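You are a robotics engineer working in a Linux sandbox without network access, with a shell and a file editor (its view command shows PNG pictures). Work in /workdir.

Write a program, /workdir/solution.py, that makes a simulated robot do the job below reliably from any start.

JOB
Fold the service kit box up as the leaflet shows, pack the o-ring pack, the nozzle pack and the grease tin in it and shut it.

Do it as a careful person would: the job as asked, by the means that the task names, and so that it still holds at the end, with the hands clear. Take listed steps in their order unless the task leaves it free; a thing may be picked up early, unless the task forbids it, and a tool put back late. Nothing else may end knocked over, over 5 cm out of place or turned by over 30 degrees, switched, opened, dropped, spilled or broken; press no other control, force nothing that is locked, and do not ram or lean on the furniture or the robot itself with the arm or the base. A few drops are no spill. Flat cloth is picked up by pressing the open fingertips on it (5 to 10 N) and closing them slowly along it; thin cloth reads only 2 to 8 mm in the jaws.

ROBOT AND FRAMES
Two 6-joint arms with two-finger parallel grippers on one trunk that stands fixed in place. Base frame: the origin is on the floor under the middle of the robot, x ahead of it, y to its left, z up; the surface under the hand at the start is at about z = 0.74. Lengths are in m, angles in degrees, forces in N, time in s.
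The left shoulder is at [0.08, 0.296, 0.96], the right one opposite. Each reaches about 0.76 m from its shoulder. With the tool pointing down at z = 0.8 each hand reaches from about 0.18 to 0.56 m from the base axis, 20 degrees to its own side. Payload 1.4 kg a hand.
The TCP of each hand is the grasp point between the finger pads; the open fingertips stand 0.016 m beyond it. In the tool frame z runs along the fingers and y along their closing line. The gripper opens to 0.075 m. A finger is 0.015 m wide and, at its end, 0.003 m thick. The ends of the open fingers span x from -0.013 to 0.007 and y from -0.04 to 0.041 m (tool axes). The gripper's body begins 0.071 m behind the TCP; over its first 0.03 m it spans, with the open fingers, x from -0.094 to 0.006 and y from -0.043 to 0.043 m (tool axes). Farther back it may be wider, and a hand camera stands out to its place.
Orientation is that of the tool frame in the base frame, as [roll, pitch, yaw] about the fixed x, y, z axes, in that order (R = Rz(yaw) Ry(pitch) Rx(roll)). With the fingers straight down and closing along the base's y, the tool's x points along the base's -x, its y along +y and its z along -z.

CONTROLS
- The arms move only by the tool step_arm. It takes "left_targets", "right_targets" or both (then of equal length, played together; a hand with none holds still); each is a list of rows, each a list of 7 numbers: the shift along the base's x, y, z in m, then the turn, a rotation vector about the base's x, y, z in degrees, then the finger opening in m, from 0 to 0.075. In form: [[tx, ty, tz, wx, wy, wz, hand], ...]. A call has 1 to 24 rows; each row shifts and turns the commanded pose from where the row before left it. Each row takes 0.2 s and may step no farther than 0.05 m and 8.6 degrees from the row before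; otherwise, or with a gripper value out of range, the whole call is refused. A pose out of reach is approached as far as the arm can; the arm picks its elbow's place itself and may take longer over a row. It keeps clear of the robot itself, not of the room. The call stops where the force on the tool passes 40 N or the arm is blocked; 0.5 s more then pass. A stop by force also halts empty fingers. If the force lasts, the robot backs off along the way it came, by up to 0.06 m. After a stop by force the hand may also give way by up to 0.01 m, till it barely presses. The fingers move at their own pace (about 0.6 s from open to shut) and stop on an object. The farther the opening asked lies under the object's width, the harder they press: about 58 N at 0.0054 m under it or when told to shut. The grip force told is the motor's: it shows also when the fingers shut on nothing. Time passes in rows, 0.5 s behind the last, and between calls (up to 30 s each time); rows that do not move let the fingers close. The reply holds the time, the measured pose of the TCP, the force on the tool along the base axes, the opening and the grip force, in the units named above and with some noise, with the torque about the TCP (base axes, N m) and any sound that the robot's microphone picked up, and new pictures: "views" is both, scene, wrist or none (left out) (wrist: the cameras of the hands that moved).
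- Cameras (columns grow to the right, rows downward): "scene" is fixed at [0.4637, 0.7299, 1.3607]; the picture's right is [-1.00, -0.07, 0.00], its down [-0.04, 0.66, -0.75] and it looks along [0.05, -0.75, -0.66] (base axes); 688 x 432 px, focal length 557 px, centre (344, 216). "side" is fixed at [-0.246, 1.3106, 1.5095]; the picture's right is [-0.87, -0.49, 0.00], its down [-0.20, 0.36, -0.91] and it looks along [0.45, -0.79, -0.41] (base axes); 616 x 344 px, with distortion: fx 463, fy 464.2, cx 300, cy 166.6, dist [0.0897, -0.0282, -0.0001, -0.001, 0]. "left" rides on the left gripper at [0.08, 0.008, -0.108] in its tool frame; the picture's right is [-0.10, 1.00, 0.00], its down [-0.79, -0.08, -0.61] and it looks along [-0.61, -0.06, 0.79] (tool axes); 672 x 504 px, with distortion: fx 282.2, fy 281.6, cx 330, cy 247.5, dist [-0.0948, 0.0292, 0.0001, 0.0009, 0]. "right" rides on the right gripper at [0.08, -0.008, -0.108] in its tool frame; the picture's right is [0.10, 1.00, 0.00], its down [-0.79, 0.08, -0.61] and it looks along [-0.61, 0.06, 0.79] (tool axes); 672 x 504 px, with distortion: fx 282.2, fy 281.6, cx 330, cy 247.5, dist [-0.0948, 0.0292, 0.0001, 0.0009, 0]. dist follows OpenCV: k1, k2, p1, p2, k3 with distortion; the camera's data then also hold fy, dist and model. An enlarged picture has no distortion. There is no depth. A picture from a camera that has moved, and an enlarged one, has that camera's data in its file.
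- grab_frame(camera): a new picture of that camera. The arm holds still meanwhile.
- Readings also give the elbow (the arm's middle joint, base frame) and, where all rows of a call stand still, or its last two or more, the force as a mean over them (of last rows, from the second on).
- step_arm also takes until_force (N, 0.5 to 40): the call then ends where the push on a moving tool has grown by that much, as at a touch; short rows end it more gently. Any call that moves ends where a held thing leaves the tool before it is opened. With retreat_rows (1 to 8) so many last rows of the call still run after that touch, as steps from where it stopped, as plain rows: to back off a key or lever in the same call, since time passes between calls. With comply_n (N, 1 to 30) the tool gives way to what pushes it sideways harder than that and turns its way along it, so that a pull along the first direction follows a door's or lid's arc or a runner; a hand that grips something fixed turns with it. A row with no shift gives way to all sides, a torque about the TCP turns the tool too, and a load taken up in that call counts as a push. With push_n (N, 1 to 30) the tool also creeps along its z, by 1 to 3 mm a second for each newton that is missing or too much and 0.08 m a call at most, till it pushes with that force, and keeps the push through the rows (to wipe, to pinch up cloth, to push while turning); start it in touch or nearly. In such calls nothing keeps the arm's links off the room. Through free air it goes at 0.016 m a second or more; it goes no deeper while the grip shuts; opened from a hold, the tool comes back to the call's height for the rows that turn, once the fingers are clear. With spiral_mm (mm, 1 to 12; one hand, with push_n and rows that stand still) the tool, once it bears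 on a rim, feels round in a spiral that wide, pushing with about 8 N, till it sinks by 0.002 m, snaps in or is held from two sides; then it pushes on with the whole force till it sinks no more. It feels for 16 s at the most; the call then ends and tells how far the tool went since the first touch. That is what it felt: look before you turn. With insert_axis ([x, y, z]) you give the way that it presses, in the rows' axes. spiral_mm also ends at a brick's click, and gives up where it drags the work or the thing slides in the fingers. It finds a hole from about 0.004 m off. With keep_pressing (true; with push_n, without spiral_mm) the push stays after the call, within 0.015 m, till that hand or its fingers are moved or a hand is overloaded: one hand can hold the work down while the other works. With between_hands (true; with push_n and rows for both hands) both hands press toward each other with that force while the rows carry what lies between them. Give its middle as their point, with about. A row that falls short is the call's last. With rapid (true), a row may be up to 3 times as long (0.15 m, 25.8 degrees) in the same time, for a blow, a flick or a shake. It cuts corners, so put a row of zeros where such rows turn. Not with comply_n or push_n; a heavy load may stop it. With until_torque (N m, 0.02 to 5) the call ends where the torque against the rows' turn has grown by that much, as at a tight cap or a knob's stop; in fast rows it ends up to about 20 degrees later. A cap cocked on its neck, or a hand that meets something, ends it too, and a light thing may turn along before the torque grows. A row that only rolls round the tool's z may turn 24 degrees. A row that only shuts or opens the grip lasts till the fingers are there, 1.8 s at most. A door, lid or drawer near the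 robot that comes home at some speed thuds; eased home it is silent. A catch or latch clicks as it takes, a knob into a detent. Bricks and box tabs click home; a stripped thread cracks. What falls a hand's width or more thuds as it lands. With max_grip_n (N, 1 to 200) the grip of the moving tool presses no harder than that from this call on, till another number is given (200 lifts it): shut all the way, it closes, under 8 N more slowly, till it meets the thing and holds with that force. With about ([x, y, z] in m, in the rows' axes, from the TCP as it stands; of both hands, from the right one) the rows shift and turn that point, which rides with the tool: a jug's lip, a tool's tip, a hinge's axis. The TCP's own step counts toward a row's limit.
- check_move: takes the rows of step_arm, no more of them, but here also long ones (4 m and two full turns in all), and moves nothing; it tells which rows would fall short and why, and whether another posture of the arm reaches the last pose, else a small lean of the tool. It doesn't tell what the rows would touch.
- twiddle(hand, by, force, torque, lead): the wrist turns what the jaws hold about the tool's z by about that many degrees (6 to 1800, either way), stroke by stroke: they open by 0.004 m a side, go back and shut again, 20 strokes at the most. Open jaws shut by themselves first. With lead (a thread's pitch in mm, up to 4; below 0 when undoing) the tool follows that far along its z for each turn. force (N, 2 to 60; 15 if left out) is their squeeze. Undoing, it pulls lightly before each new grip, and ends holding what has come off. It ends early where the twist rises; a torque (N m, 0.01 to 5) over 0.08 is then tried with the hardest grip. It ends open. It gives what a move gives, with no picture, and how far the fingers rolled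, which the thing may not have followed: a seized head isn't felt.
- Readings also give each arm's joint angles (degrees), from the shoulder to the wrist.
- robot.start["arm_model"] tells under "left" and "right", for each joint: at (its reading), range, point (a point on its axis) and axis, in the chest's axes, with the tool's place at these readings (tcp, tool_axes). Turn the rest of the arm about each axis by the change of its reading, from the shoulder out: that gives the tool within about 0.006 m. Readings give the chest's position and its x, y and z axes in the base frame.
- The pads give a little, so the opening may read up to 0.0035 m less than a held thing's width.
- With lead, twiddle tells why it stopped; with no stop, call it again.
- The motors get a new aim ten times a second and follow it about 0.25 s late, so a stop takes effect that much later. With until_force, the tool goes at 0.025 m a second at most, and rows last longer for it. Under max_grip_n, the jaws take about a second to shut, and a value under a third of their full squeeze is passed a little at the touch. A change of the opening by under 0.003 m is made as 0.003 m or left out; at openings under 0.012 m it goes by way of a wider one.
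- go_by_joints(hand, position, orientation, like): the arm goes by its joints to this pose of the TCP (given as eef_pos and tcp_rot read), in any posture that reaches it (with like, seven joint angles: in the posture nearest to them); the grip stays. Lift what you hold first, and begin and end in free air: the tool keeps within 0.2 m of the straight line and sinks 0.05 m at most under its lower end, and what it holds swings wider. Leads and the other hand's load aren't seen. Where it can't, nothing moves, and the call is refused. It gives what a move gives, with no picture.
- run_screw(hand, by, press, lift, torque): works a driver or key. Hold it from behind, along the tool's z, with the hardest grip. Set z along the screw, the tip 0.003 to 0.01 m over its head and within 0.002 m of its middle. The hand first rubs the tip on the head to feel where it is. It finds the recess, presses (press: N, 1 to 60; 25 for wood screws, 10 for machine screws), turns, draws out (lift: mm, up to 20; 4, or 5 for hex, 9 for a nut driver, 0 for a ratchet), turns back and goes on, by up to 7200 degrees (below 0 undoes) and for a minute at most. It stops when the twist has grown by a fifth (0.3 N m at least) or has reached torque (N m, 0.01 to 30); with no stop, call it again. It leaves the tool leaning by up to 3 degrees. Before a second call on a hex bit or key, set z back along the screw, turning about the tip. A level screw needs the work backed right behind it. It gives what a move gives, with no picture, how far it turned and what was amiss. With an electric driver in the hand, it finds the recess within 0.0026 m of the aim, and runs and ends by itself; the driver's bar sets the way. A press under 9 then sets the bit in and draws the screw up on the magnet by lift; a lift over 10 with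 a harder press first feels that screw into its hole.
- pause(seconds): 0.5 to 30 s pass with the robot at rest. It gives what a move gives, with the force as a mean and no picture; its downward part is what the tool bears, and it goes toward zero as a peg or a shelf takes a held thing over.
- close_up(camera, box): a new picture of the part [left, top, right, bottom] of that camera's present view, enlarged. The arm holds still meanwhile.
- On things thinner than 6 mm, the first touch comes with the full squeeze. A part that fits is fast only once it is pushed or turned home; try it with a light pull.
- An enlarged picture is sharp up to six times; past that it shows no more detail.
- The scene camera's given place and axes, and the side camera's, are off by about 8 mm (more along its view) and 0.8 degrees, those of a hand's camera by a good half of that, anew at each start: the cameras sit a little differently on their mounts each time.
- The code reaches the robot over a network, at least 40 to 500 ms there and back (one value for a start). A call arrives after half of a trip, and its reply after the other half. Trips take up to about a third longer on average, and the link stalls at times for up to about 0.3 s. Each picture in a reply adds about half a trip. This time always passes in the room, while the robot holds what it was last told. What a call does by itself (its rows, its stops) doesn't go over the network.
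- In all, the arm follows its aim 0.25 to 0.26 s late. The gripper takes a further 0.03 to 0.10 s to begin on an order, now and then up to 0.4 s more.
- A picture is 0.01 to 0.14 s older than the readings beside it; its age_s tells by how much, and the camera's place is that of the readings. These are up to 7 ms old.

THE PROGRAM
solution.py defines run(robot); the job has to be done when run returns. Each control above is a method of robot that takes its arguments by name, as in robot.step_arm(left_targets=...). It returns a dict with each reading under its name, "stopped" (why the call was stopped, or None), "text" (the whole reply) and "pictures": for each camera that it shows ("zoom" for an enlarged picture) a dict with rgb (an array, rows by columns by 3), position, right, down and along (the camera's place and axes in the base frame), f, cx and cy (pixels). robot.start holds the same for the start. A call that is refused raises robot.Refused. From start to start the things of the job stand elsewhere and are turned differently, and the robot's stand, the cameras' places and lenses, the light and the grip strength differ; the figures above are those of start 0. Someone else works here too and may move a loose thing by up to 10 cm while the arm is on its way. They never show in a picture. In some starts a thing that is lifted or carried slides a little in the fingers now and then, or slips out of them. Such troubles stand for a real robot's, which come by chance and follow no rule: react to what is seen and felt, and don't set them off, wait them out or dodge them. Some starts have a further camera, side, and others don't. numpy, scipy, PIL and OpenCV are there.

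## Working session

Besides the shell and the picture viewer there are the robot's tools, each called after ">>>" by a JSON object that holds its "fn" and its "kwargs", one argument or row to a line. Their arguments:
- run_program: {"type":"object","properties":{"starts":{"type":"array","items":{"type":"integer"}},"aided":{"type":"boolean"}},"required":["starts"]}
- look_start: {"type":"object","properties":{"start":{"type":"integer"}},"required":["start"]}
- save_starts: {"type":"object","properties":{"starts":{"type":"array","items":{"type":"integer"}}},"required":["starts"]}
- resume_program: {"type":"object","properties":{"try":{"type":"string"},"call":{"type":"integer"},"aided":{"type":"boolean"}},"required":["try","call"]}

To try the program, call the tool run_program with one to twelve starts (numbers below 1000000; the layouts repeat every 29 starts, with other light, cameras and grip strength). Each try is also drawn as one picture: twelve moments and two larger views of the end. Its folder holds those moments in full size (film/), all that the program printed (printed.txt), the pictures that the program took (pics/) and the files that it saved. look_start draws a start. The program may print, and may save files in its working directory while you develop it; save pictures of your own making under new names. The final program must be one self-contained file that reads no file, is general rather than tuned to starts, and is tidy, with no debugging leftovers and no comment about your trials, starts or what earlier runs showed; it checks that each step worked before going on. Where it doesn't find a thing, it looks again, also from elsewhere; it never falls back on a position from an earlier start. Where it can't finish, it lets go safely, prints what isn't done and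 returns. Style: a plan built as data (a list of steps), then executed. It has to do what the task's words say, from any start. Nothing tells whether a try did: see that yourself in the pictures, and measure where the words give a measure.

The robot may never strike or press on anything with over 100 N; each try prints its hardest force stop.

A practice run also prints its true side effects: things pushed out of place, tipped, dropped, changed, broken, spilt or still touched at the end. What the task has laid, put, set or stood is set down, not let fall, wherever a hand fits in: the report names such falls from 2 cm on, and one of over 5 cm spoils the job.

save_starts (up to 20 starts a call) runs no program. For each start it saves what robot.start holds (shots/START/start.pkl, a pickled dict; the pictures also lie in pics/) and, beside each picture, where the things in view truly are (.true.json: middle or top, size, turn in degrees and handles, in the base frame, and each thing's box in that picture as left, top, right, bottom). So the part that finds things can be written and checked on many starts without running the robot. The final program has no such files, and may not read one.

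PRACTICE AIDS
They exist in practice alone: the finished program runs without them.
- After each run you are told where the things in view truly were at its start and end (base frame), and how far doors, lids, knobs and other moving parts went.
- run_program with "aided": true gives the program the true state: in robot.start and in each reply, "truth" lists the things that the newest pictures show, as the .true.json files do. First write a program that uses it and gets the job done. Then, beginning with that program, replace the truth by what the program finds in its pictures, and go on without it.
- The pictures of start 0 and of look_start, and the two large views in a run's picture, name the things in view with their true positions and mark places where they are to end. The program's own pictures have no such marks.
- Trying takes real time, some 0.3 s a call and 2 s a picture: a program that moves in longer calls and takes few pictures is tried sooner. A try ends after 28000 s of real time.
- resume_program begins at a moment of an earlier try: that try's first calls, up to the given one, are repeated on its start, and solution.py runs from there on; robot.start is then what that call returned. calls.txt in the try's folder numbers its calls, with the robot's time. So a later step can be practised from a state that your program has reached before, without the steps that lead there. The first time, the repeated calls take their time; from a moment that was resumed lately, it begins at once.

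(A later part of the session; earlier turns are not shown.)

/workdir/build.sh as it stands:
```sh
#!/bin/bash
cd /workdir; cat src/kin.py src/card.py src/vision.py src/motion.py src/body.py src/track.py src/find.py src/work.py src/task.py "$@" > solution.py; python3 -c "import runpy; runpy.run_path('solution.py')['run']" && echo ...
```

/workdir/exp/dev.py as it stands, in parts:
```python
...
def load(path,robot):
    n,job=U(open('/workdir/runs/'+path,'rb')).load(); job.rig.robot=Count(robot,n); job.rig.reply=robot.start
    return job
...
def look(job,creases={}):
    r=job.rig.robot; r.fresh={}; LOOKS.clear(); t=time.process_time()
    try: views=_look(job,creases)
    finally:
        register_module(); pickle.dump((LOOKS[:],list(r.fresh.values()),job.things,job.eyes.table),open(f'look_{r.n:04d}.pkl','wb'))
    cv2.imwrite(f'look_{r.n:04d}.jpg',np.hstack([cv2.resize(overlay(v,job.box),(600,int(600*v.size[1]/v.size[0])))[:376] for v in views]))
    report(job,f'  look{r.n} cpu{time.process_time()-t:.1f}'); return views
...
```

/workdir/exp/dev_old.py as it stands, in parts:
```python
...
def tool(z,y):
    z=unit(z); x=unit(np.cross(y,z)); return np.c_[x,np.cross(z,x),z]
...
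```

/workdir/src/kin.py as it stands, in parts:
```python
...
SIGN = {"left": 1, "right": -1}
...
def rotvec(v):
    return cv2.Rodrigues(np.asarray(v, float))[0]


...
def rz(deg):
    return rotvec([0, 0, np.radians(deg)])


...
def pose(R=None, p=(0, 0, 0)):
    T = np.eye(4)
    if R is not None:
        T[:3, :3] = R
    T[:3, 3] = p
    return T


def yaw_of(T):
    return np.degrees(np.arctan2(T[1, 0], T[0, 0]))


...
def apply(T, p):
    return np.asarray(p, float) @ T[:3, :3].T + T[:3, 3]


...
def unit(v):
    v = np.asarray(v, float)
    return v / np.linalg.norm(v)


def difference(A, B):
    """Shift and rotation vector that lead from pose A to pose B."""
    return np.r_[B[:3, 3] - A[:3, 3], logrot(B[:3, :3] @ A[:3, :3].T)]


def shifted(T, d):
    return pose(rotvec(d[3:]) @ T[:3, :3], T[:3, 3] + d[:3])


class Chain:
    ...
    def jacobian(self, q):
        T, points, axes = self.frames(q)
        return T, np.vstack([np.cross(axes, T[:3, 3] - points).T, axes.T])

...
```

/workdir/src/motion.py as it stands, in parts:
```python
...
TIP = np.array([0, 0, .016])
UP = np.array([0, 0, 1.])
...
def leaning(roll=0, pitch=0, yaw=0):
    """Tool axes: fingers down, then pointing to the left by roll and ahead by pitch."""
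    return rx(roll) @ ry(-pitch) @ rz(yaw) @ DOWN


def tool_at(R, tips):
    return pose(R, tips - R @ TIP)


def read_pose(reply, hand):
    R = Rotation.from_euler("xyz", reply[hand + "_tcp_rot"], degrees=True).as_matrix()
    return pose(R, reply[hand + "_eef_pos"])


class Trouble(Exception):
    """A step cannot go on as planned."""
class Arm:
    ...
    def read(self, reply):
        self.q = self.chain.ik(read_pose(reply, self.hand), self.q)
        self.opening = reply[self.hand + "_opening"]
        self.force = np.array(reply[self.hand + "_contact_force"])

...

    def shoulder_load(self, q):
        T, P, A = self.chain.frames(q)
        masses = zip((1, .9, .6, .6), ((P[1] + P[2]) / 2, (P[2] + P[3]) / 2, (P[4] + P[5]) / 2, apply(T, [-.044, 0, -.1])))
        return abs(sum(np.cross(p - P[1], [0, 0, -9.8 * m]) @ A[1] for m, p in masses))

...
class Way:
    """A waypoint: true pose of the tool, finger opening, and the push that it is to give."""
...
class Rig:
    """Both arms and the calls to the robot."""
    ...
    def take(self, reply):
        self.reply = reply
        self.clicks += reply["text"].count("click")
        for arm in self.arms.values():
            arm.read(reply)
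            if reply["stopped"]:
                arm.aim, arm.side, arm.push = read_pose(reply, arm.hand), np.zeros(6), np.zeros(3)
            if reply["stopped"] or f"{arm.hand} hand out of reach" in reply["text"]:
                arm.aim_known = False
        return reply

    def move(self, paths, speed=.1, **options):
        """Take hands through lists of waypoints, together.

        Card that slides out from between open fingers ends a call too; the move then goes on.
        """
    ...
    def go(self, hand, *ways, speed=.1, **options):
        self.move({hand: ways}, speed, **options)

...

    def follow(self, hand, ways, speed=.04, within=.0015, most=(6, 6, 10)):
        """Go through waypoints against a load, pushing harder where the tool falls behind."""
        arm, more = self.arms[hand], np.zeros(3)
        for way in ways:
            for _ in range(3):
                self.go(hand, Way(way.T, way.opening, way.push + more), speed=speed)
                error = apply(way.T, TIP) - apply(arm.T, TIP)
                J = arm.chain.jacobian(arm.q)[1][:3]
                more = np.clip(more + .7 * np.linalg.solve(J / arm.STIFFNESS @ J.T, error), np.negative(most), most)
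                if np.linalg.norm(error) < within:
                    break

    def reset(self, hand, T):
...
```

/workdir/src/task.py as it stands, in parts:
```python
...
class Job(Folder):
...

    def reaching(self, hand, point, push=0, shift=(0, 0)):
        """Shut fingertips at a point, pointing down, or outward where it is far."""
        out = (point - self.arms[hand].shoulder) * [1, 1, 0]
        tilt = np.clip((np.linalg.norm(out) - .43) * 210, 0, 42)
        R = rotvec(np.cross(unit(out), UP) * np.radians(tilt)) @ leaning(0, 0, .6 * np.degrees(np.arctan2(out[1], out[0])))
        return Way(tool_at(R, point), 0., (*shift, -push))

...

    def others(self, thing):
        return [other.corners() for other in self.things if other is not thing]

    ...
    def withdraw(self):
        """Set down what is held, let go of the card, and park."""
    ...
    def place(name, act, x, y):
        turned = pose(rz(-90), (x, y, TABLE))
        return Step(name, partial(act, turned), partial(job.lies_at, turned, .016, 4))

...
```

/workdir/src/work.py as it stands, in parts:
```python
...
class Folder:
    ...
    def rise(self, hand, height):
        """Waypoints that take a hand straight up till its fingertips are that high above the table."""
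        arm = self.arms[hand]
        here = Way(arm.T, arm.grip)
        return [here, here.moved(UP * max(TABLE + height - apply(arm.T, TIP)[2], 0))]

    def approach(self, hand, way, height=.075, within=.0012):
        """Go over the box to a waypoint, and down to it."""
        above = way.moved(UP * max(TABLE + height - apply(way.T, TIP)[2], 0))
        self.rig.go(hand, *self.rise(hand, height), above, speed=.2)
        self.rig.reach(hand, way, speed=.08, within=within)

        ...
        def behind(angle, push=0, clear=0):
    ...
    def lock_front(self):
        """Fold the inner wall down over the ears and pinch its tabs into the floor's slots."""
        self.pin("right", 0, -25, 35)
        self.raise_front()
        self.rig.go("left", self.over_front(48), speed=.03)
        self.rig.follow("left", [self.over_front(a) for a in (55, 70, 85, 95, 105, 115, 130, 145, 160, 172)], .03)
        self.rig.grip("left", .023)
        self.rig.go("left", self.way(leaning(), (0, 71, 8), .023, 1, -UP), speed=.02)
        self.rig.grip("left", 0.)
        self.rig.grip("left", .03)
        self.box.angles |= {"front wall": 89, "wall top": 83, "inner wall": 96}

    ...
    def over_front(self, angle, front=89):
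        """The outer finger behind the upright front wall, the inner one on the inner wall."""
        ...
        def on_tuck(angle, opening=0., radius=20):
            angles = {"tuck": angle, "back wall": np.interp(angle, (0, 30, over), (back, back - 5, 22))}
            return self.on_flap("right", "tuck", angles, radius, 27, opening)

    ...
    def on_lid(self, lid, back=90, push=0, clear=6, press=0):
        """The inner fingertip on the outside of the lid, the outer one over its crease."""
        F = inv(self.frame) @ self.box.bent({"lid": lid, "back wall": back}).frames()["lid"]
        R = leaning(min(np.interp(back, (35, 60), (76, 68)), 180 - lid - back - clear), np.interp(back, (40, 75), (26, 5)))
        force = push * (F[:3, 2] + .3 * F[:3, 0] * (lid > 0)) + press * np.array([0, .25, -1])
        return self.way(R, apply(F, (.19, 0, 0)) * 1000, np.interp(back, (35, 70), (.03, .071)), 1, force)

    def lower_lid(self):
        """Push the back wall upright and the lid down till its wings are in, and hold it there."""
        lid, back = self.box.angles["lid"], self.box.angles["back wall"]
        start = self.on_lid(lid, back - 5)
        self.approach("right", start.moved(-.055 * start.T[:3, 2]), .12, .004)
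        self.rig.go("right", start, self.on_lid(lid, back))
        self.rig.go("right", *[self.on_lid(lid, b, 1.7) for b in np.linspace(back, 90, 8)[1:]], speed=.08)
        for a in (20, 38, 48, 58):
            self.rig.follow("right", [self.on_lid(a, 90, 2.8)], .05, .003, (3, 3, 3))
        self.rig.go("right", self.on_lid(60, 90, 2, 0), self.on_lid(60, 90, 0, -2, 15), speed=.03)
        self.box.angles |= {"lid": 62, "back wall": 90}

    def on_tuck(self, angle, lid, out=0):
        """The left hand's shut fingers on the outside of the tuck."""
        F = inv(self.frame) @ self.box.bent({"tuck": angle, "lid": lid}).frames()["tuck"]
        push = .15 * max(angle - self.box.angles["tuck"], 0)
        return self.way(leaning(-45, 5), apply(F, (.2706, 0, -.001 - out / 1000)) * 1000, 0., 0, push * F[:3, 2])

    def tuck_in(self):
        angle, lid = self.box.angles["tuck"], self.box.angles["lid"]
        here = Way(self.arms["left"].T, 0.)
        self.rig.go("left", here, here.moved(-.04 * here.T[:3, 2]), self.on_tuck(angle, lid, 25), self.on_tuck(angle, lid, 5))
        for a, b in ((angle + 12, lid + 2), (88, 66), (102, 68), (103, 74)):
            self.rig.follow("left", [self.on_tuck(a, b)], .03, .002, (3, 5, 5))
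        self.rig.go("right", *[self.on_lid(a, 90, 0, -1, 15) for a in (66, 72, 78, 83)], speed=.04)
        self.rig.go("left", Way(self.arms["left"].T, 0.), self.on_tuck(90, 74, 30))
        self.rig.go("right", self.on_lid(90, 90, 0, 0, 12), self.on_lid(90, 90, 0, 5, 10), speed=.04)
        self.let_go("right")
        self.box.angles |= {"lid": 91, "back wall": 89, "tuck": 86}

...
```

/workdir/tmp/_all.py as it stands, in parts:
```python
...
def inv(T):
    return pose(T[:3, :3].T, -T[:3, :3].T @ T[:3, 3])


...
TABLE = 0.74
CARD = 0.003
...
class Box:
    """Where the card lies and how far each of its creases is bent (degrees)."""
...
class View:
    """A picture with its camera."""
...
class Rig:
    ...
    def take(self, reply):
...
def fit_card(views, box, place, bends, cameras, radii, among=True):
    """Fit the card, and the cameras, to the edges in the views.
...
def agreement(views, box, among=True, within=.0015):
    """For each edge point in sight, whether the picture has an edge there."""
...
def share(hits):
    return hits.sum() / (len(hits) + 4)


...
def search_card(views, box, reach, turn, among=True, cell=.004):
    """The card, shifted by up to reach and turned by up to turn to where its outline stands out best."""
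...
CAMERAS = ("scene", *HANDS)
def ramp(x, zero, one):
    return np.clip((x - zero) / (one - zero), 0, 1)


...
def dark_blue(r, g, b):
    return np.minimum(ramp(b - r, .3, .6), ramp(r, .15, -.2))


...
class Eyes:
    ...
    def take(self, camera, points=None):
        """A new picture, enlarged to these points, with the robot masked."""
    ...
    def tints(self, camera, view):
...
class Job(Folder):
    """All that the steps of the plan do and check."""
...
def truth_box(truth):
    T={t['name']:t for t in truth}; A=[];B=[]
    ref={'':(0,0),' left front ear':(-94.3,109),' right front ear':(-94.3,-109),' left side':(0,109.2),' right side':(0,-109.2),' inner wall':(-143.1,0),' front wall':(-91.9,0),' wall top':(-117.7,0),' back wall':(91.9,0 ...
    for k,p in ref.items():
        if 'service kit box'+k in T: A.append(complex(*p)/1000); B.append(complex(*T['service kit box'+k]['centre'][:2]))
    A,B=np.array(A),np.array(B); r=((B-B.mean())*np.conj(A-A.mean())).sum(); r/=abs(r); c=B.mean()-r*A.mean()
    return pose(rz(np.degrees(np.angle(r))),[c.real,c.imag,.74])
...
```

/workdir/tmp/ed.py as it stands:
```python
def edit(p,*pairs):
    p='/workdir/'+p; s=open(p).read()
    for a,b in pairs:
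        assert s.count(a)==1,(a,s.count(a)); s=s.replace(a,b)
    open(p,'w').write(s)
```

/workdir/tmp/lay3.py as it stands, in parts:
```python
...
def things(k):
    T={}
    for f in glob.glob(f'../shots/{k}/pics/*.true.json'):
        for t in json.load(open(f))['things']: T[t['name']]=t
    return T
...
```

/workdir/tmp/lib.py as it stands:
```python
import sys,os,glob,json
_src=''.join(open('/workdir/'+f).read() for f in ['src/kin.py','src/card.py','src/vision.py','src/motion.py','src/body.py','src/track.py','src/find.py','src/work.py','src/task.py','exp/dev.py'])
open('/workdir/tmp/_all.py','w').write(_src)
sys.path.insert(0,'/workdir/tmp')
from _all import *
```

View /workdir/tmp/a.png

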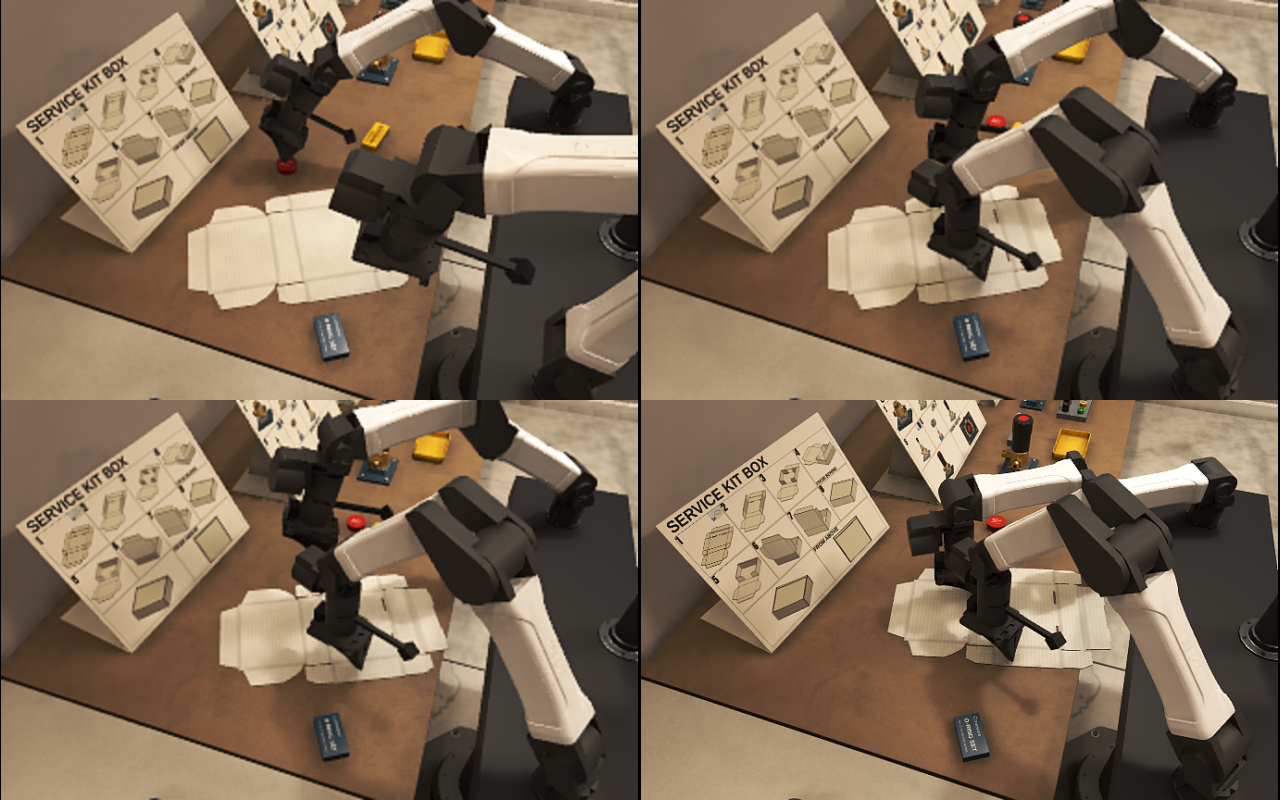

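```bash
cd /workdir; python3 - <<'E'
import sys; sys.path.insert(0,'tmp')
from ed import edit
edit('src/motion.py',
('''    def follow(self, hand, ways, speed=.04, within=.0015, most=(6, 6, 10)):
        """Go through waypoints against a load, pushing harder where the tool falls behind."""
        arm, more = self.arms[hand], np.zeros(3)
        for way in ways:
            for _ in range(3):
                self.go(hand, Way(way.T, way.opening, way.push + more), speed=speed)
                error = apply(way.T, TIP) - apply(arm.T, TIP)
                J = arm.chain.jacobian(arm.q)[1][:3]
                more = np.clip(more + .7 * np.linalg.solve(J / arm.STIFFNESS @ J.T, error), np.negative(most), most)
                if np.linalg.norm(error) < within:
                    break
''','''    def follow(self, paths, speed=.04, within=.0015, most=(6, 6, 10)):
        """Go through waypoints against a load, pushing harder, by most at most, where a tool falls behind."""
        more = {hand: np.zeros(3) for hand in paths}
        for ways in zip(*paths.values()):
            for _ in range(3):
                self.move({hand: [Way(way.T, way.opening, way.push + more[hand])] for hand, way in zip(paths, ways)}, speed)
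                errors = [(apply(way.T, TIP) - apply(self.arms[hand].T, TIP)) * np.sign(most) for hand, way in zip(paths, ways)]
                for hand, error in zip(paths, errors):
                    more[hand] = np.clip(more[hand] + .7 * self.arms[hand].stiffness(error), np.negative(most), most)
                if np.linalg.norm(errors, axis=1).max() < within:
                    break
'''),
('''    def shoulder_load(self, q):''','''    def stiffness(self, shift):
        """The force that the soft joints give for a shift of the tool."""
        J = self.chain.jacobian(self.q)[1][:3]
        return np.linalg.solve(J / self.STIFFNESS @ J.T, shift)

    def shoulder_load(self, q):'''),
('''            if reply["stopped"]:
                arm.aim, arm.side, arm.push = read_pose(reply, arm.hand), np.zeros(6), np.zeros(3)
            if reply["stopped"] or f"{arm.hand} hand out of reach" in reply["text"]:
                arm.aim_known = False
        return reply
''','''            if reply["stopped"]:
                arm.aim, arm.side, arm.push = read_pose(reply, arm.hand), np.zeros(6), np.zeros(3)
            if reply["stopped"] or f"{arm.hand} hand out of reach" in reply["text"]:
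                arm.aim_known = False
        if any(float(short) > .004 for short in re.findall(r"short by ([\\d.]+) m", reply["text"])):
            for arm in self.arms.values():
                arm.aim, arm.side, arm.push, arm.aim_known = read_pose(reply, arm.hand), np.zeros(6), np.zeros(3), False
            raise Trouble("a hand fell short of its way")
        return reply
'''))
edit('src/work.py',
('self.rig.follow("left", [self.over_front(a) for a in (55, 70, 85, 95, 105, 115, 130, 145, 160, 172)], .03)','self.rig.follow({"left": [self.over_front(a) for a in (55, 70, 85, 95, 105, 115, 130, 145, 160, 172)]}, .03)'),
('self.rig.follow("right", [self.on_lid(a, 90, 2.8)], .05, .003, (3, 3, 3))','self.rig.follow({"right": [self.on_lid(a, 90, 2.8)]}, .05, .003, (3, 3, 3))'),
('self.rig.follow("left", [self.on_tuck(a, b)], .03, .002, (3, 5, 5))','self.rig.follow({"left": [self.on_tuck(a, b)]}, .03, .002, (3, 5, 5))'))
s=open('src/task.py').read()
i=s.index('    def reaching('); j=s.index('    def others(')
s=s[:i]+'''    def reaching(self, hand, point, roll=0, push=(0, 0, 0)):
        """Shut fingertips at a point, leaning by a roll, and outward where it is far."""
        out = (point - self.arms[hand].shoulder) * [1, 1, 0]
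        tilt = np.clip((np.linalg.norm(out) - .43) * 210, 0, 42)
        R = rotvec(np.cross(unit(out), UP) * np.radians(tilt)) @ leaning(roll)
        return Way(tool_at(R, point), 0., push)

    def slide(self, tracks, force, lean=0):
        """Press fingertips on the first points of their tracks and draw what lies there along."""
        def ways(points, push=lambda track: (0, 0, 0)):
            return {hand: [self.reaching(hand, p, -SIGN[hand] * lean, push(track)) for p in points(track)]
                    for hand, track in tracks.items()}

        for hand, (way,) in ways(lambda track: [track[0] + .01 * UP]).items():
            self.approach(hand, way, within=.002)
        self.rig.move(ways(lambda track: track[:1], lambda track: -.3 * force * UP), .012)
        self.rig.move(ways(lambda track: track[:1], lambda track: -force * UP), .012)
        pull = lambda track: force * (.4 * unit(track[-1] - track[0]) - UP)
        self.rig.move(ways(lambda track: track, pull), .05)
        self.rig.follow(ways(lambda track: track[-1:], pull), .05, .003, (.5 * force, .5 * force, 0))
        self.rig.move({hand: self.rise(hand, .04) for hand in tracks}, .05)

    def straighten(self, force=7, over=1.):
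        """Slide the blank to its place."""
        d = difference(self.box.T, HOME)
        d *= min(over, .13 / np.linalg.norm(d[:3]))
        self.slide({hand: [apply(shifted(self.box.T, d * t), (-.01, .105 * s, CARD)) for t in np.linspace(0, 1, 6)]
                    for hand, s in SIGN.items()}, force, 20)

'''+s[j:]
open('src/task.py','w').write(s)
edit('exp/dev.py',('COST={}','''COST={}
import builtins
def print(*a,echo=False):
    with open('log.txt','a') as f: builtins.print(*a,file=f)
    if echo or str(a[0]).startswith(('FAILED','end call')): builtins.print(*a)'''))
E
cat > exp/x1.py <<'E'
def run(robot):
    job=load('055_start12/ck_3.pkl',robot); _move=Rig.move
    def move(rig,paths,speed=.1,**o):
        _move(rig,paths,speed,**o)
        if len(paths)==2 and paths['left'][-1].push.any():
            print('     ',*[f'{h[0]} tip{apply(a.T,TIP)*1000} err{(apply(paths[h][-1].T,TIP)-apply(a.T,TIP))*1000} push{a.push} F{a.force}' for h,a in rig.arms.items()])
    Rig.move=move
    global HOME
    for f,T in ((7,pose(rz(0),(.40,-.07,TABLE))),(12,pose(rz(15),(.375,0,TABLE))),(4,pose(rz(0),(.41,-.06,TABLE))),(7,pose(rz(0),(.375,0,TABLE))),(7,pose(rz(0),(.375,0,TABLE)))):
        HOME=T; print('force',f,'target',T[:2,3],yaw_of(T))
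        try: job.straighten(f)
        except Trouble as e: print(e); job.withdraw()
        job.look()
E
./build.sh exp/dev.py exp/x1.py; grep "^\[" runs/055_start12/printed.txt
```

```text
built
[0] find the blank call 0 real0
[1] find the things to pack call 27 real61
[2] clear the blank's way call 30 real66
[3] lay the blank straight call 49 real108
[4] make room for folding call 160 real364
```

>>> {"fn": "resume_program", "kwargs": {
  "try": "055_start12",
  "call": 49,
  "aided": true
}}

```text
start 12: the program ran to its end; ended at 223 s after 92 calls; force stops 0; side effects: none; picture: runs/056_start12/film.png
truly, at the start (base frame, m): service kit box middle [0.439, -0.152, 0.741], turned -105.0 degrees; o-ring pack middle [0.258, 0.051, 0.749], turned -33.0 degrees; service kit box inside top [0.44, -0.152, 0.743], turned -105.0 degrees; nozzle pack middle [0.326, -0.313, 0.749], turned -179.0 degrees; grease tin middle [0.54, -0.359, 0.749], turned -15.0 degrees; service kit box left front ear middle [0.376, -0.022, 0.741], turned to -0.0 degrees (shut 90.0, open 0.0); service kit box inner wall middle [0.3, -0.115, 0.741], turned to 0.0 degrees (shut 90.0, open 0.0); service kit box wall top middle [0.325, -0.122, 0.741], turned to -0.0 degrees (shut 90.0, open 0.0); service kit box front wall middle [0.35, -0.128, 0.741], turned to -0.0 degrees (shut 90.0, open 0.0); service kit box right front ear middle [0.319, -0.233, 0.741], turned to -0.0 degrees (shut 90.0, open 0.0); service kit box left side middle [0.467, -0.047, 0.741], turned to 0.0 degrees (shut 90.0, open 0.0); service kit box right side middle [0.41, -0.257, 0.741], turned to 0.0 degrees (shut 90.0, open 0.0); service kit box right back ear middle [0.498, -0.281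, 0.741], turned to 0.0 degrees (shut 90.0, open 0.0); service kit box left back ear middle [0.555, -0.07, 0.741], turned to 0.0 degrees (shut 90.0, open 0.0); adjusting knob middle [0.455, -0.62, 0.853], turned -90.0 degrees; service kit box back wall middle [0.527, -0.176, 0.741], turned to -0.0 degrees (shut 90.0, open 0.0)
truly, at the end (base frame, m): service kit box middle [0.369, 0.002, 0.742], turned -89.0 degrees; o-ring pack middle [0.496, 0.255, 0.749], turned 0.0 degrees; service kit box inside top [0.37, 0.002, 0.743], turned -89.0 degrees; nozzle pack middle [0.326, -0.313, 0.749], turned -179.0 degrees; grease tin middle [0.54, -0.359, 0.749], turned -15.0 degrees; service kit box right front ear middle [0.277, -0.109, 0.742], turned to 1.0 degrees (shut 90.0, open 0.0); service kit box left front ear middle [0.272, 0.109, 0.742], turned to 0.5 degrees (shut 90.0, open 0.0); service kit box right side middle [0.371, -0.107, 0.741], turned to -0.0 degrees (shut 90.0, open 0.0); service kit box left side middle [0.366, 0.111, 0.742], turned to -0.0 degrees (shut 90.0, open 0.0); service kit box left back ear middle [0.457, 0.113, 0.742], turned to 0.5 degrees (shut 90.0, open 0.0); service kit box right back ear middle [0.462, -0.105, 0.742], turned to 0.6 degrees (shut 90.0, open 0.0); service kit box wall top middle [0.251, 0.0, 0.742], turned to -0.0 degrees (shut 90.0, open 0.0); service kit box front wall middle [0.277, 0.0, 0.742], turned to 0.1 degrees (shut 90.0, open 0.0); service kit box inner wall middle [0.225, -0.001, 0.742], turned to -0.0 degrees (shut 90.0, open 0.0); folded work t-shirt middle [0.429, 0.503, 0.769], turned -89.0 degrees; folded work t-shirt middle [0.436, 0.506, 0.749], turned -91.0 degrees
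truly, parts that move: service kit box left front ear turns from 90 (shut) to 0 (open) degrees: -0 at the start, -0 to 0.5 on the way, 0.5 at the end; service kit box inner wall turns from 90 (shut) to 0 (open) degrees: 0 at the start, 0 to 0 on the way, -0 at the end; service kit box wall top turns from 90 (shut) to 0 (open) degrees: -0 at the start, -0 to -0 on the way, -0 at the end; service kit box front wall turns from 90 (shut) to 0 (open) degrees: -0 at the start, -0 to 0.5 on the way, 0.1 at the end; service kit box right front ear turns from 90 (shut) to 0 (open) degrees: -0 at the start, -0 to 1.1 on the way, 1 at the end; service kit box left side turns from 90 (shut) to 0 (open) degrees: 0 at the start, -0.1 to 0 on the way, -0 at the end; service kit box right side turns from 90 (shut) to 0 (open) degrees: 0 at the start, 0 to 0.1 on the way, -0 at the end; service kit box right back ear turns from 90 (shut) to 0 (open) degrees: 0 at the start, 0 to 0.6 on the way, 0.6 at the end
```

```bash
cd /workdir; cut -c1-230 runs/056_*/log.txt
```

```text
force 7 target [ 0.4 -0.1] 0.0
      l tip[461.6 -46.9 743. ] err[ 2.5 -3.2 -0. ] push[ 0.   0.  -2.1] F[-1.1  2.8  8.1] r tip[ 406.8 -254.1  743.5] err[ 2.7  1.3 -0.5] push[ 0.   0.  -2.1] F[ 1.8 -1.5  8. ]
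      l tip[461.1 -46.3 741.7] err[ 2.9 -3.7  1.3] push[ 0.  0. -7.] F[-8.9  7.3 12.4] r tip[ 406.8 -254.2  743. ] err[ 2.7  1.4 -0. ] push[ 0.  0. -7.] F[ 1.9 -2.3 12.6]
      l tip[393.   39.9 739.3] err[-3.  -4.9  3.7] push[-1.8  2.1 -7. ] F[ 7.7 -5.3  2.4] r tip[ 389.8 -174.3  743.2] err[ 0.2 -0.7 -0.2] push[-0.7  2.7 -7. ] F[ 5.  -1.1  3.3]
      l tip[389.8  40.4 739.6] err[ 0.2 -5.4  3.4] push[-1.8  2.1 -7. ] F[ 2.1 -1.3  1.1] r tip[ 389.3 -172.7  743.2] err[ 0.7 -2.3 -0.2] push[-0.7  2.7 -7. ] F[-5.7 -1.3  8.1]
      l tip[389.8  39.9 740. ] err[ 0.2 -4.9  3. ] push[-1.9  1.1 -7. ] F[1.1 1.5 1.4] r tip[ 389.8 -174.   743. ] err[ 0.2 -1.   0. ] push[-0.6  2.2 -7. ] F[-4.7 -2.9  9.1]
      l tip[389.8  39.5 740.1] err[ 0.2 -4.5  2.9] push[-1.9  0.2 -7. ] F[0.4 1.6 0.3] r tip[ 389.6 -174.1  742.8] err[ 0.4 -0.9  0.2] push[-0.6  2.  -7. ] F[ 7.  -1.3  3.2]
  look66 cpu1.1 t96 trust1.00 box[415.9 -93. ] -5.9  || off[-7.9  2. ] 0.1 true: 
force 12 target [0.4 0. ] 14.999999999999998
      l tip[412.1  17.1 740.8] err[ 4.7 -4.6  2.2] push[ 0.   0.  -3.6] F[0.1 0.7 7.9] r tip[ 390.9 -199.4  743.3] err[ 4.3  3.  -0.3] push[ 0.   0.  -3.6] F[-1.1 -3.2  9.2]
      l tip[411.7  17.9 739.4] err[ 5.  -5.4  3.6] push[  0.   0. -12.] F[ 0.5  1.5 16.2] r tip[ 390.8 -200.2  742.2] err[4.4 3.8 0.8] push[  0.   0. -12.] F[-7.3 -2.1 15.5]
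      l tip[337.2 104.9 738.3] err[ 1.  -6.   4.7] push[ -3.2   3.6 -12. ] F[ 5.9 -4.9  5.8] r tip[ 397.1 -105.5  742.7] err[-4.6  1.5  0.3] push[ -0.1   4.8 -12. ] F[-3.8 -6.7 14.3]
      l tip[332.6 107.  738.5] err[ 5.6 -8.1  4.5] push[ -3.2   3.6 -12. ] F[ 0.8 -1.9  3.8] r tip[ 396.1 -101.8  742.8] err[-3.6 -2.2  0.2] push[ -0.1   4.8 -12. ] F[ 5.6 -2.4  6.9]
      l tip[331.1 107.4 738.6] err[ 7.  -8.6  4.4] push[ -2.9   1.9 -12. ] F[-0.9  2.4  3.6] r tip[ 396.1 -101.1  742.8] err[-3.6 -2.9  0.2] push[ -0.5   4.4 -12. ] F[-5.4 -4.5 14.2]
      l tip[331.5 106.2 738.8] err[ 6.6 -7.4  4.2] push[ -2.5   0.2 -12. ] F[-2.   2.1  4. ] r tip[ 396.6 -102.7  742.4] err[-4.1 -1.3  0.6] push[ -0.8   3.8 -12. ] F[ 6.9 -2.2  6.7]
  look84 cpu1.1 t130 trust1.00 box[385.9  -9. ] 12.6  || off[-7.9  2. ] 0.1 true: 
force 4 target [ 0.4 -0.1] 0.0
      l tip[349.6  93.1 740.7] err[ 3.7 -1.8  2.3] push[ 0.   0.  -1.2] F[0.9 1.1 3.9] r tip[ 396.5 -115.5  743.9] err[ 2.4  1.9 -0.9] push[ 0.   0.  -1.2] F[ 2.  -2.   5.9]
      l tip[349.6  94.  739.7] err[ 3.6 -2.7  3.3] push[ 0.  0. -4.] F[-1.3 -0.9 -2.7] r tip[ 396.5 -115.6  743.3] err[ 2.5  2.  -0.3] push[ 0.  0. -4.] F[-7.8 -3.8  8.8]
      l tip[399.2  49.1 740.3] err[ 0.8 -4.1  2.7] push[ 1.1 -1.1 -4. ] F[-7.9  5.2  5.4] r tip[ 399.2 -165.3  742.9] err[0.8 0.3 0.1] push[ 0.  -1.6 -4. ] F[ 6.3  2.5 -0.7]
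      l tip[406.1  42.7 740.8] err[-6.1  2.3  2.2] push[ 1.1 -1.1 -4. ] F[-1.   0.4 -2.4] r tip[ 399.3 -165.4  743.1] err[ 0.7  0.4 -0.1] push[ 0.  -1.6 -4. ] F[-7.  -0.6  6.3]
      l tip[406.2  43.6 740.7] err[-6.2  1.4  2.3] push[ 0.5 -0.7 -4. ] F[ 5.4 -3.9 -2. ] r tip[ 399.5 -165.6  742.9] err[0.5 0.6 0.1] push[ 0.1 -1.5 -4. ] F[0.3 2.  8.4]
      l tip[403.3  45.2 740.8] err[-3.3 -0.2  2.2] push[-0.1 -0.5 -4. ] F[ 5.5 -3.4 -1.7] r tip[ 399.5 -165.3  743.1] err[ 0.5  0.3 -0.1] push[ 0.1 -1.4 -4. ] F[-0.2  2.8  7.1]
  look104 cpu0.7 t162 trust1.00 box[398.2 -43.7] 8.0  || off[-8.2  1.7] 0.1 true: 
force 7 target [0.4 0. ] 0.0
      l tip[369.5  62.4 740.7] err[ 4.3 -3.5  2.3] push[ 0.   0.  -2.1] F[-1.8  0.9  6.2] r tip[ 400.3 -151.5  743.4] err[ 2.5  2.5 -0.4] push[ 0.   0.  -2.1] F[ 1.2 -1.4  8. ]
      l tip[370.1  63.5 739.6] err[ 3.7 -4.6  3.4] push[ 0.  0. -7.] F[-6.9  2.8  8.8] r tip[ 400.2 -151.8  742.8] err[2.7 2.7 0.2] push[ 0.  0. -7.] F[-6.4 -3.3 10.1]
      l tip[360.7 112.4 738.9] err[ 4.3 -7.4  4.1] push[-0.5  2.8 -7. ] F[ 4.5 -2.5  2. ] r tip[ 368.3 -110.2  743.3] err[-3.3  5.2 -0.3] push[-1.8  2.1 -7. ] F[ 7.7 -2.3  4.3]
      l tip[360.6 111.9 739.1] err[ 4.4 -6.9  3.9] push[-0.5  2.8 -7. ] F[-3.6  2.9  8.5] r tip[ 368.1 -109.8  743.4] err[-3.1  4.8 -0.4] push[-1.8  2.1 -7. ] F[ 4.1 -4.8 12.8]
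      l tip[360.5 111.6 739.2] err[ 4.5 -6.6  3.8] push[-0.3  1.4 -7. ] F[ 6.5 -0.7  1.3] r tip[ 367.9 -109.5  743.5] err[-2.9  4.5 -0.5] push[-2.2  3.2 -7. ] F[ 2.1 -5.7 13.5]
      l tip[363.  107.3 740.3] err[ 2.  -2.3  2.7] push[ 0.   0.1 -7. ] F[-2.3  1.8 -0.5] r tip[361.  -97.7 743.8] err[ 4.  -7.3 -0.8] push[-2.5  4.2 -7. ] F[-2.9 -3.4  5.4]
  look122 cpu0.6 t192 trust1.00 box[380.5 -11. ] 3.6  || off[-7.5  2. ] -0.2 true:  !gre[-3.5  3. ] 0 m0.73 tilt0
force 7 target [0.4 0. ] 0.0
      l tip[359.2  96.5 740.1] err[ 4.6 -3.3  2.9] push[ 0.   0.  -2.1] F[-0.4 -0.4  5.1] r tip[ 373.7 -119.1  743.6] err[ 3.4  2.7 -0.6] push[ 0.   0.  -2.1] F[-1.8 -0.9  5.9]
      l tip[359.2  97.1 739.3] err[ 4.6 -3.9  3.7] push[ 0.  0. -7.] F[-5.8  2.1  9.1] r tip[ 373.6 -119.5  742.7] err[3.5 3.2 0.3] push[ 0.  0. -7.] F[-7.5 -2.9 11.6]
      l tip[361.  113.4 739. ] err[ 4.  -8.4  4. ] push[ 0.3  2.8 -7. ] F[ 4.4 -4.6  1.3] r tip[ 363.4 -106.3  743. ] err[1.6 1.3 0. ] push[-2.   1.9 -7. ] F[ 7.  -0.6  3.8]
      l tip[361.4 113.7 739.4] err[ 3.6 -8.7  3.6] push[ 0.3  2.8 -7. ] F[-4.3  2.9  9.4] r tip[ 362.5 -105.2  743. ] err[ 2.5  0.2 -0. ] push[-2.   1.9 -7. ] F[-4.7 -4.  10.9]
      l tip[360.6 112.  739.2] err[ 4.4 -7.   3.8] push[ 0.4  1.1 -7. ] F[-0.3  2.3  0. ] r tip[ 363.4 -106.2  742.9] err[1.6 1.2 0.1] push[-1.8  1.9 -7. ] F[-3.8 -6.4 11.7]
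      l tip[361.  111.4 739.4] err[ 4.  -6.4  3.6] push[ 0.7 -0.3 -7. ] F[-1.   2.4 -0.1] r tip[ 363.3 -106.   743. ] err[1.7 1.  0. ] push[-1.7  2.1 -7. ] F[ 6.8 -1.7  3.5]
  look141 cpu0.6 t222 trust1.00 box[376.6   0.1] 1.1  || off[-7.6  1.9] 0.0 true: 
```

```bash
cd /workdir; sed -n 76,104p runs/055_start6/calls.txt | grep -v step_arm | tr '\n' ';'; ls runs/055_start6/pics | grep png | tr '\n' ' ' | cut -c1-900; grep -v "^  call" runs/055_start6/printed.txt | head -14 | cut -c1-200
```

```text
76 122.2 s close_up;77 122.5 s close_up;78 122.8 s close_up;81 127.7 s grab_frame;83 131.7 s grab_frame;84 132.0 s grab_frame;85 132.3 s grab_frame;86 132.8 s grab_frame;88 134.6 s grab_frame;91 138.7 s grab_frame;93 141.5 s grab_frame;95 143.7 s grab_frame;98 148.2 s grab_frame;100 150.9 s close_up;101 151.2 s close_up;102 151.6 s close_up;000_left.png 000_right.png 000_scene.png 000_side.png 007_scene.png 008_left.png 009_right.png 011_left.png 014_left.png 016_left.png 020_right.png 023_right.png 025_right.png 030_zoom.png 031_left.png 032_right.png 033_scene.png 034_left.png 035_right.png 050_zoom.png 051_zoom.png 052_zoom.png 068_zoom.png 069_zoom.png 070_zoom.png 075_left.png 094_zoom.png 095_zoom.png 096_zoom.png 099_left.png 102_scene.png 103_left.png 104_right.png 105_scene.png 107_left.png 110_right.png 113_scene.png 115_left.png 118_right.png 121_zoom.png 122_zoom.png 123_zoom.png 126_left.png 144_zoom.png 145_zoom.png 146_zoom.png 150_left.png 168_zoom.png 169_zoom.png 170_zoom.png 174_left.png 189_zoom.png 190_zoom.png 191_zoom.png 195_left.png 209_zoom.png 210_zoom.png 211_zoom.png 214_left.png 232_zoom.png 233_zoom.png 234_zoom.png 239_left.png 254_zoom.png 255_zoom.png 256_zoom.png 259_left.png 271_zoom.png 
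[0] find the blank call 0 real0
  survey [3, 4] [0, 0] [0.1 0.1 0.1 0.1 0.1 0.2 0.2]
  surveyed t38 trust0.00 box[465.  -43.4] 14.7  || off[ -0.  -12.6] -1.3 true: 
[1] find the things to pack call 27 real63
    o-ring pack m0.49 [576. 186. 740.] 53
    nozzle pack m0.67 [ 691. -309.  740.] 110
    grease tin m0.74 [ 604. -243.  740.] 0
[3] lay the blank straight call 30 real67
  look43 cpu1.0 t64 trust0.99 box[398.8 -12.8] 6.9  || off[  1.2 -11.2] -1.2 true:  !o-r[ 2.8 -5.8] -2 m0.57 tilt0 !noz[-8.2 -5.8] -2 m0.74 tilt0 !gre[-7.2 -3.8] 0 m0.73 tilt0
  look57 cpu0.7 t88 trust1.00 box[379.    0.5] 2.8  || off[  1.  -10.5] -1.1 true:  !o-r[ 3.  -6.5] -2 m0.51 tilt0 !noz[-10.   -4.5] -4 m0.71 tilt0 !gre[-7.  -4.5] 0 m0.72 tilt0
[4] make room for folding call 57 real138
    o-ring pack m0.78 [576. 182. 740.] 53
  look78 cpu0.5 t122 trust1.00 box[379.2   0.7] 2.8  || off[  0.8 -10.7] -1.1 true:  !o-r[ 5.2 -4.3] -1 m0.53 tilt0 !noz[-10.8  -5.3] -2 m0.70 tilt0 !gre[-7.8 -4.3] 0 m0.74 tilt0
    o-ring pack m0.35 None 
```

```bash
cd /workdir; python3 -c "
import cv2,numpy as np,glob
ims=[cv2.resize(cv2.imread('runs/055_start6/pics/'+n),(448,336)) for n in ('099_left.png','102_scene.png','103_left.png','107_left.png','115_left.png','150_left.png')]
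cv2.imwrite('tmp/a.png',np.vstack([np.hstack(ims[:3]),np.hstack(ims[3:])]))"
```

```text
(no output)
```

View /workdir/tmp/a.png

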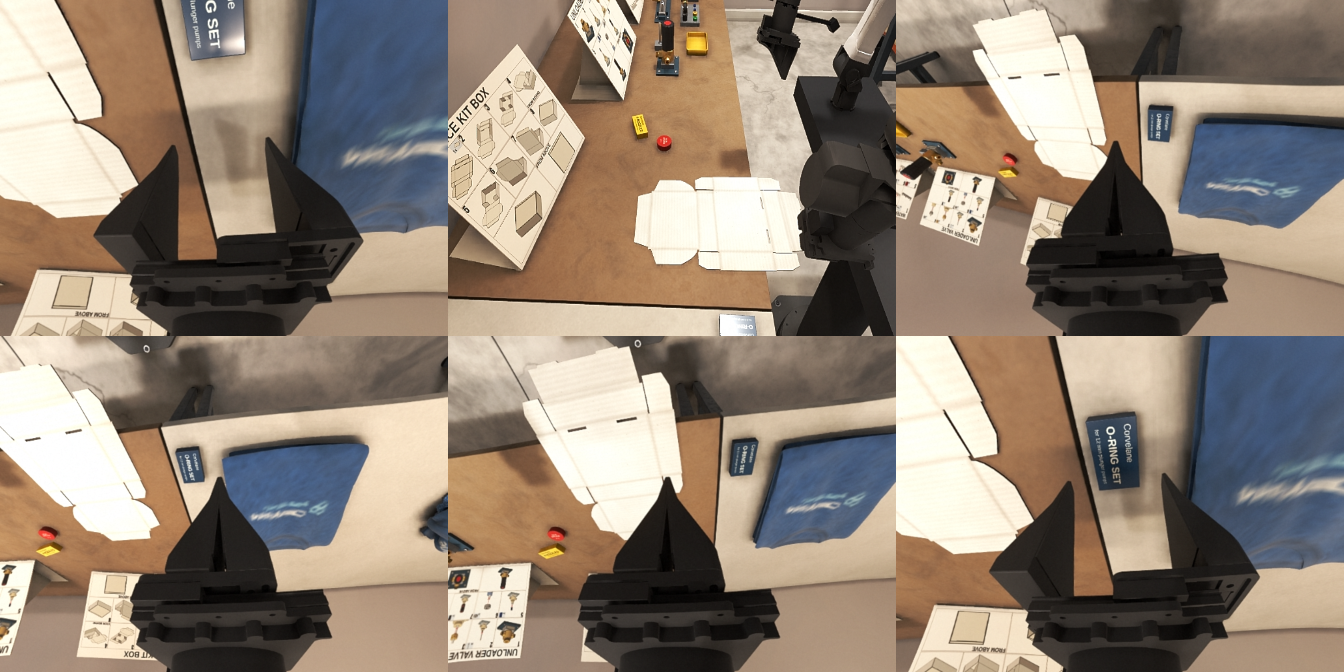

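```bash
cd /workdir/tmp; cat v2.py; cat > v3.py <<'E'
from lib import *
from PIL import Image
def view(run,n):
    j=json.load(open(f'../runs/{run}/pics/{n}.json')); j['rgb']=np.array(Image.open(f'../runs/{run}/pics/{n}.png').convert('RGB')); return j
tiles=[]
for n in ('099_left','102_scene','103_left','150_left'):
    j=view('055_start6',n); rgb=j['rgb']; light=np.log(cv2.GaussianBlur(rgb.astype(np.float32),(0,0),.8)+8)
    br=light[light[...,0]-light[...,2]>.55]; t=np.median(br,0); r,g,b=np.moveaxis(light-t,-1,0); print(n,np.exp(t))
    tiles.append(np.vstack([cv2.resize(cv2.applyColorMap(np.uint8(np.clip(a,0,1)*255),cv2.COLORMAP_JET),(336,252)) for a in ((b-r)/2,(r+1.5)/2,dark_blue(r,g,b))]))
cv2.imwrite('a.png',np.hstack(tiles))
E
python3 v3.py
```

```text
from lib import *
from lay3 import things
import time
for k in range(20):
    s=pickle.load(open(f'../shots/{k}/start.pkl','rb')); T=things(k); tb=Box(truth_box(list(T.values())))
    class R:
        start=s
        def grab_frame(self,camera): return dict(pictures=s['pictures'])
    job=Job(R()); views=[]
    for c in CAMERAS:
        v=job.eyes.take(c); b=search_card([v],Box(pose(None,(.39,0,.74))),.22,44)
        fit_card([v],b,np.zeros(6),{},[[.015]*3+[.05]*3],[.015,.01,.006,.003,.002])
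        if share(agreement([v],b))<.8: continue
        v.T=tb.T@inv(b.T)@v.T; views.append(v)
    out=f'{k} {len(views)}'; t0=time.time()
    for t in job.things:
        ok=_find(t,views,np.array([.42,-.02,TABLE]),.42) if False else sys.modules['_all']._find(t,views,np.array([.42,-.02,TABLE]),.42)
        c=T.get(t.name); out+=f' | m{t.match:.2f}'
        if ok and c: out+=f" {(t.T[:2,3]-c['centre'][:2])*1000}"+('' if t.round else f" {(yaw_of(t.T)-c['yaw']+90)%180-90:.0f}")
    print(out,f'{time.time()-t0:.1f}s')
```

View /workdir/tmp/a.png

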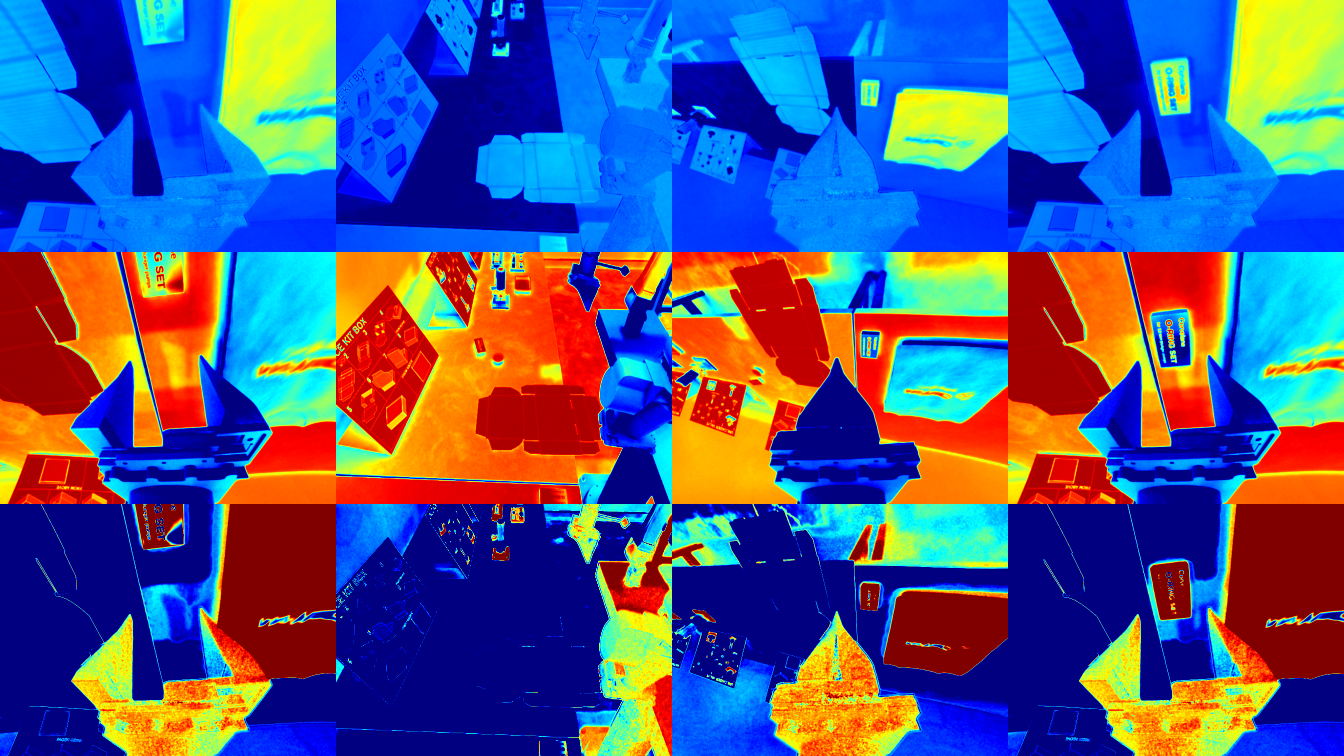

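```bash
cd /workdir/tmp; cat > v4.py <<'E'
from lib import *
from lay3 import things
from PIL import Image
import _all as A
def pic(run,n):
    j=json.load(open(f'../runs/{run}/pics/{n}.json')); j['rgb']=np.array(Image.open(f'../runs/{run}/pics/{n}.png').convert('RGB')); return j
F={'old':dark_blue,'a':lambda r,g,b:ramp(b-1.2*r,.58,.8),'b':lambda r,g,b:ramp(b-1.3*r,.55,.85),'c':lambda r,g,b:ramp(b-1.15*r,.55,.75)}
cases=[]
for k in range(20):
    s=pickle.load(open(f'../shots/{k}/start.pkl','rb')); T=things(k); tb=Box(truth_box(list(T.values())))
    class R:
        start=s
        def grab_frame(self,camera): return dict(pictures=s['pictures'])
    job=Job(R()); views=[]
    for c in CAMERAS:
        v=job.eyes.take(c); b=search_card([v],Box(pose(None,(.39,0,.74))),.22,44)
        fit_card([v],b,np.zeros(6),{},[[.015]*3+[.05]*3],[.015,.01,.006,.003,.002])
        h=agreement([v],b)
        if c=='scene': print(k,f'{share(h):.2f} {h.sum()}',difference(b.T,tb.T)[[0,1,5]]*[1000,1000,57],end='; ')
        if share(h)<.8: continue
        v.T=tb.T@inv(b.T)@v.T; views.append(v)
    cases.append((k,views,np.array(T['o-ring pack']['centre'][:2])))
print()
for n,c in (('099_left',(.41,.259)),('103_left',(.41,.259)),('107_left',(.41,.259)),('150_left',(.505,.255))):
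    v=View(pic('055_start6',n)); job.eyes.table={}; v.tints=job.eyes.tints('left',v); cases.append((n,[v],np.array(c)))
t=job.things[0]
for name,f in F.items():
    t.colour=f; out=name
    for k,views,c in cases:
        t.T=None; ok=A._find(t,views,np.array([.42,-.02,TABLE]) if len(str(k))<3 else np.r_[c+[.05,0],TABLE],.42 if len(str(k))<3 else .12)
        out+=f' {k}:{t.match*100:.0f}'+('!' if not ok or np.linalg.norm(t.T[:2,3]-c)>(.006 if len(str(k))<3 else .03) else '')
    print(out)
E
python3 v4.py; cat log.txt; rm log.txt
```

```text
099_left [165.9 120.3  85.1]
102_scene [173.4 128.2  90.4]
103_left [179.9 132.6  92.3]
150_left [169.2 122.7  86.7]Traceback (most recent call last):
  File "/workdir/tmp/v4.py", line 19, in <module>
    if c=='scene': print(k,f'{share(h):.2f} {h.sum()}',difference(b.T,tb.T)[[0,1,5]]*[1000,1000,57],end='; ')
                   ~~~~~^^^^^^^^^^^^^^^^^^^^^^^^^^^^^^^^^^^^^^^^^^^^^^^^^^^^^^^^^^^^^^^^^^^^^^^^^^^^^^^^^^^^^
TypeError: print() got an unexpected keyword argument 'end'
```

```bash
cd /workdir/tmp; echo "from builtins import print" >> lib.py; echo "sys.modules['_all'].print=lambda *a,**k:print(*a)" >> lib.py; python3 v4.py
```

```text
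0 0.99 677 [-10.5  -2.9   0.4]; 1 0.99 496 [ -7.  -15.3  -0.8]; 2 0.99 676 [14.2 -0.9  1.7]; 3 0.94 618 [  1.4 -10.1  -1.1]; 4 0.99 558 [ 7.5 -1.2 -0.9]; 5 0.99 641 [ 2.1  9.1 -0.4]; 6 0.94 641 [ 3.5 -7.9  1.3]; 7 0.96 593 [-7.5  2.9 -0.3]; 8 0.99 543 [-2.4 25.   0.6]; 9 0.99 542 [ 8.  -2.1 -1.2]; 10 0.99 656 [-2.7  9.9  1.3]; 11 0.96 584 [  6.1 -16.9  -0.1]; 12 0.99 674 [ 0.5  4.  -1.1]; 13 0.99 539 [  3.7 -10.5  -0.6]; 14 0.99 660 [-3.3 22.9  2.1]; 15 0.97 649 [ -4.4 -20.   -0.3]; 16 0.99 564 [13.9  0.6  1.9]; 17 0.99 395 [10.6 -8.2 -0.4]; 18 0.97 563 [ 2.8 17.7  0.8]; 19 0.99 616 [-1.4  9.4 -0.1]; 
old 0:80 1:82 2:78 3:76 4:83 5:70 6:52 7:54 8:83 9:79 10:49 11:80 12:67 13:77 14:82 15:74 16:78 17:83 18:75 19:58 099_left:31! 103_left:43! 107_left:53! 150_left:50
a 0:77 1:81 2:79 3:72 4:85 5:64 6:47 7:53 8:79 9:68 10:51 11:74 12:69 13:77 14:74 15:74 16:69 17:81 18:69 19:57 099_left:27! 103_left:80! 107_left:84 150_left:73
b 0:78 1:82 2:80 3:75 4:83 5:65 6:49 7:54 8:81 9:70 10:51 11:77 12:69 13:77 14:77 15:75 16:73 17:82 18:72 19:59 099_left:27! 103_left:75! 107_left:80 150_left:71
c 0:80 1:84 2:82 3:76 4:88 5:68 6:51 7:57 8:82 9:72 10:58 11:76 12:73 13:81 14:75 15:76 16:72 17:84 18:72 19:63 099_left:31! 103_left:81! 107_left:87 150_left:75
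```

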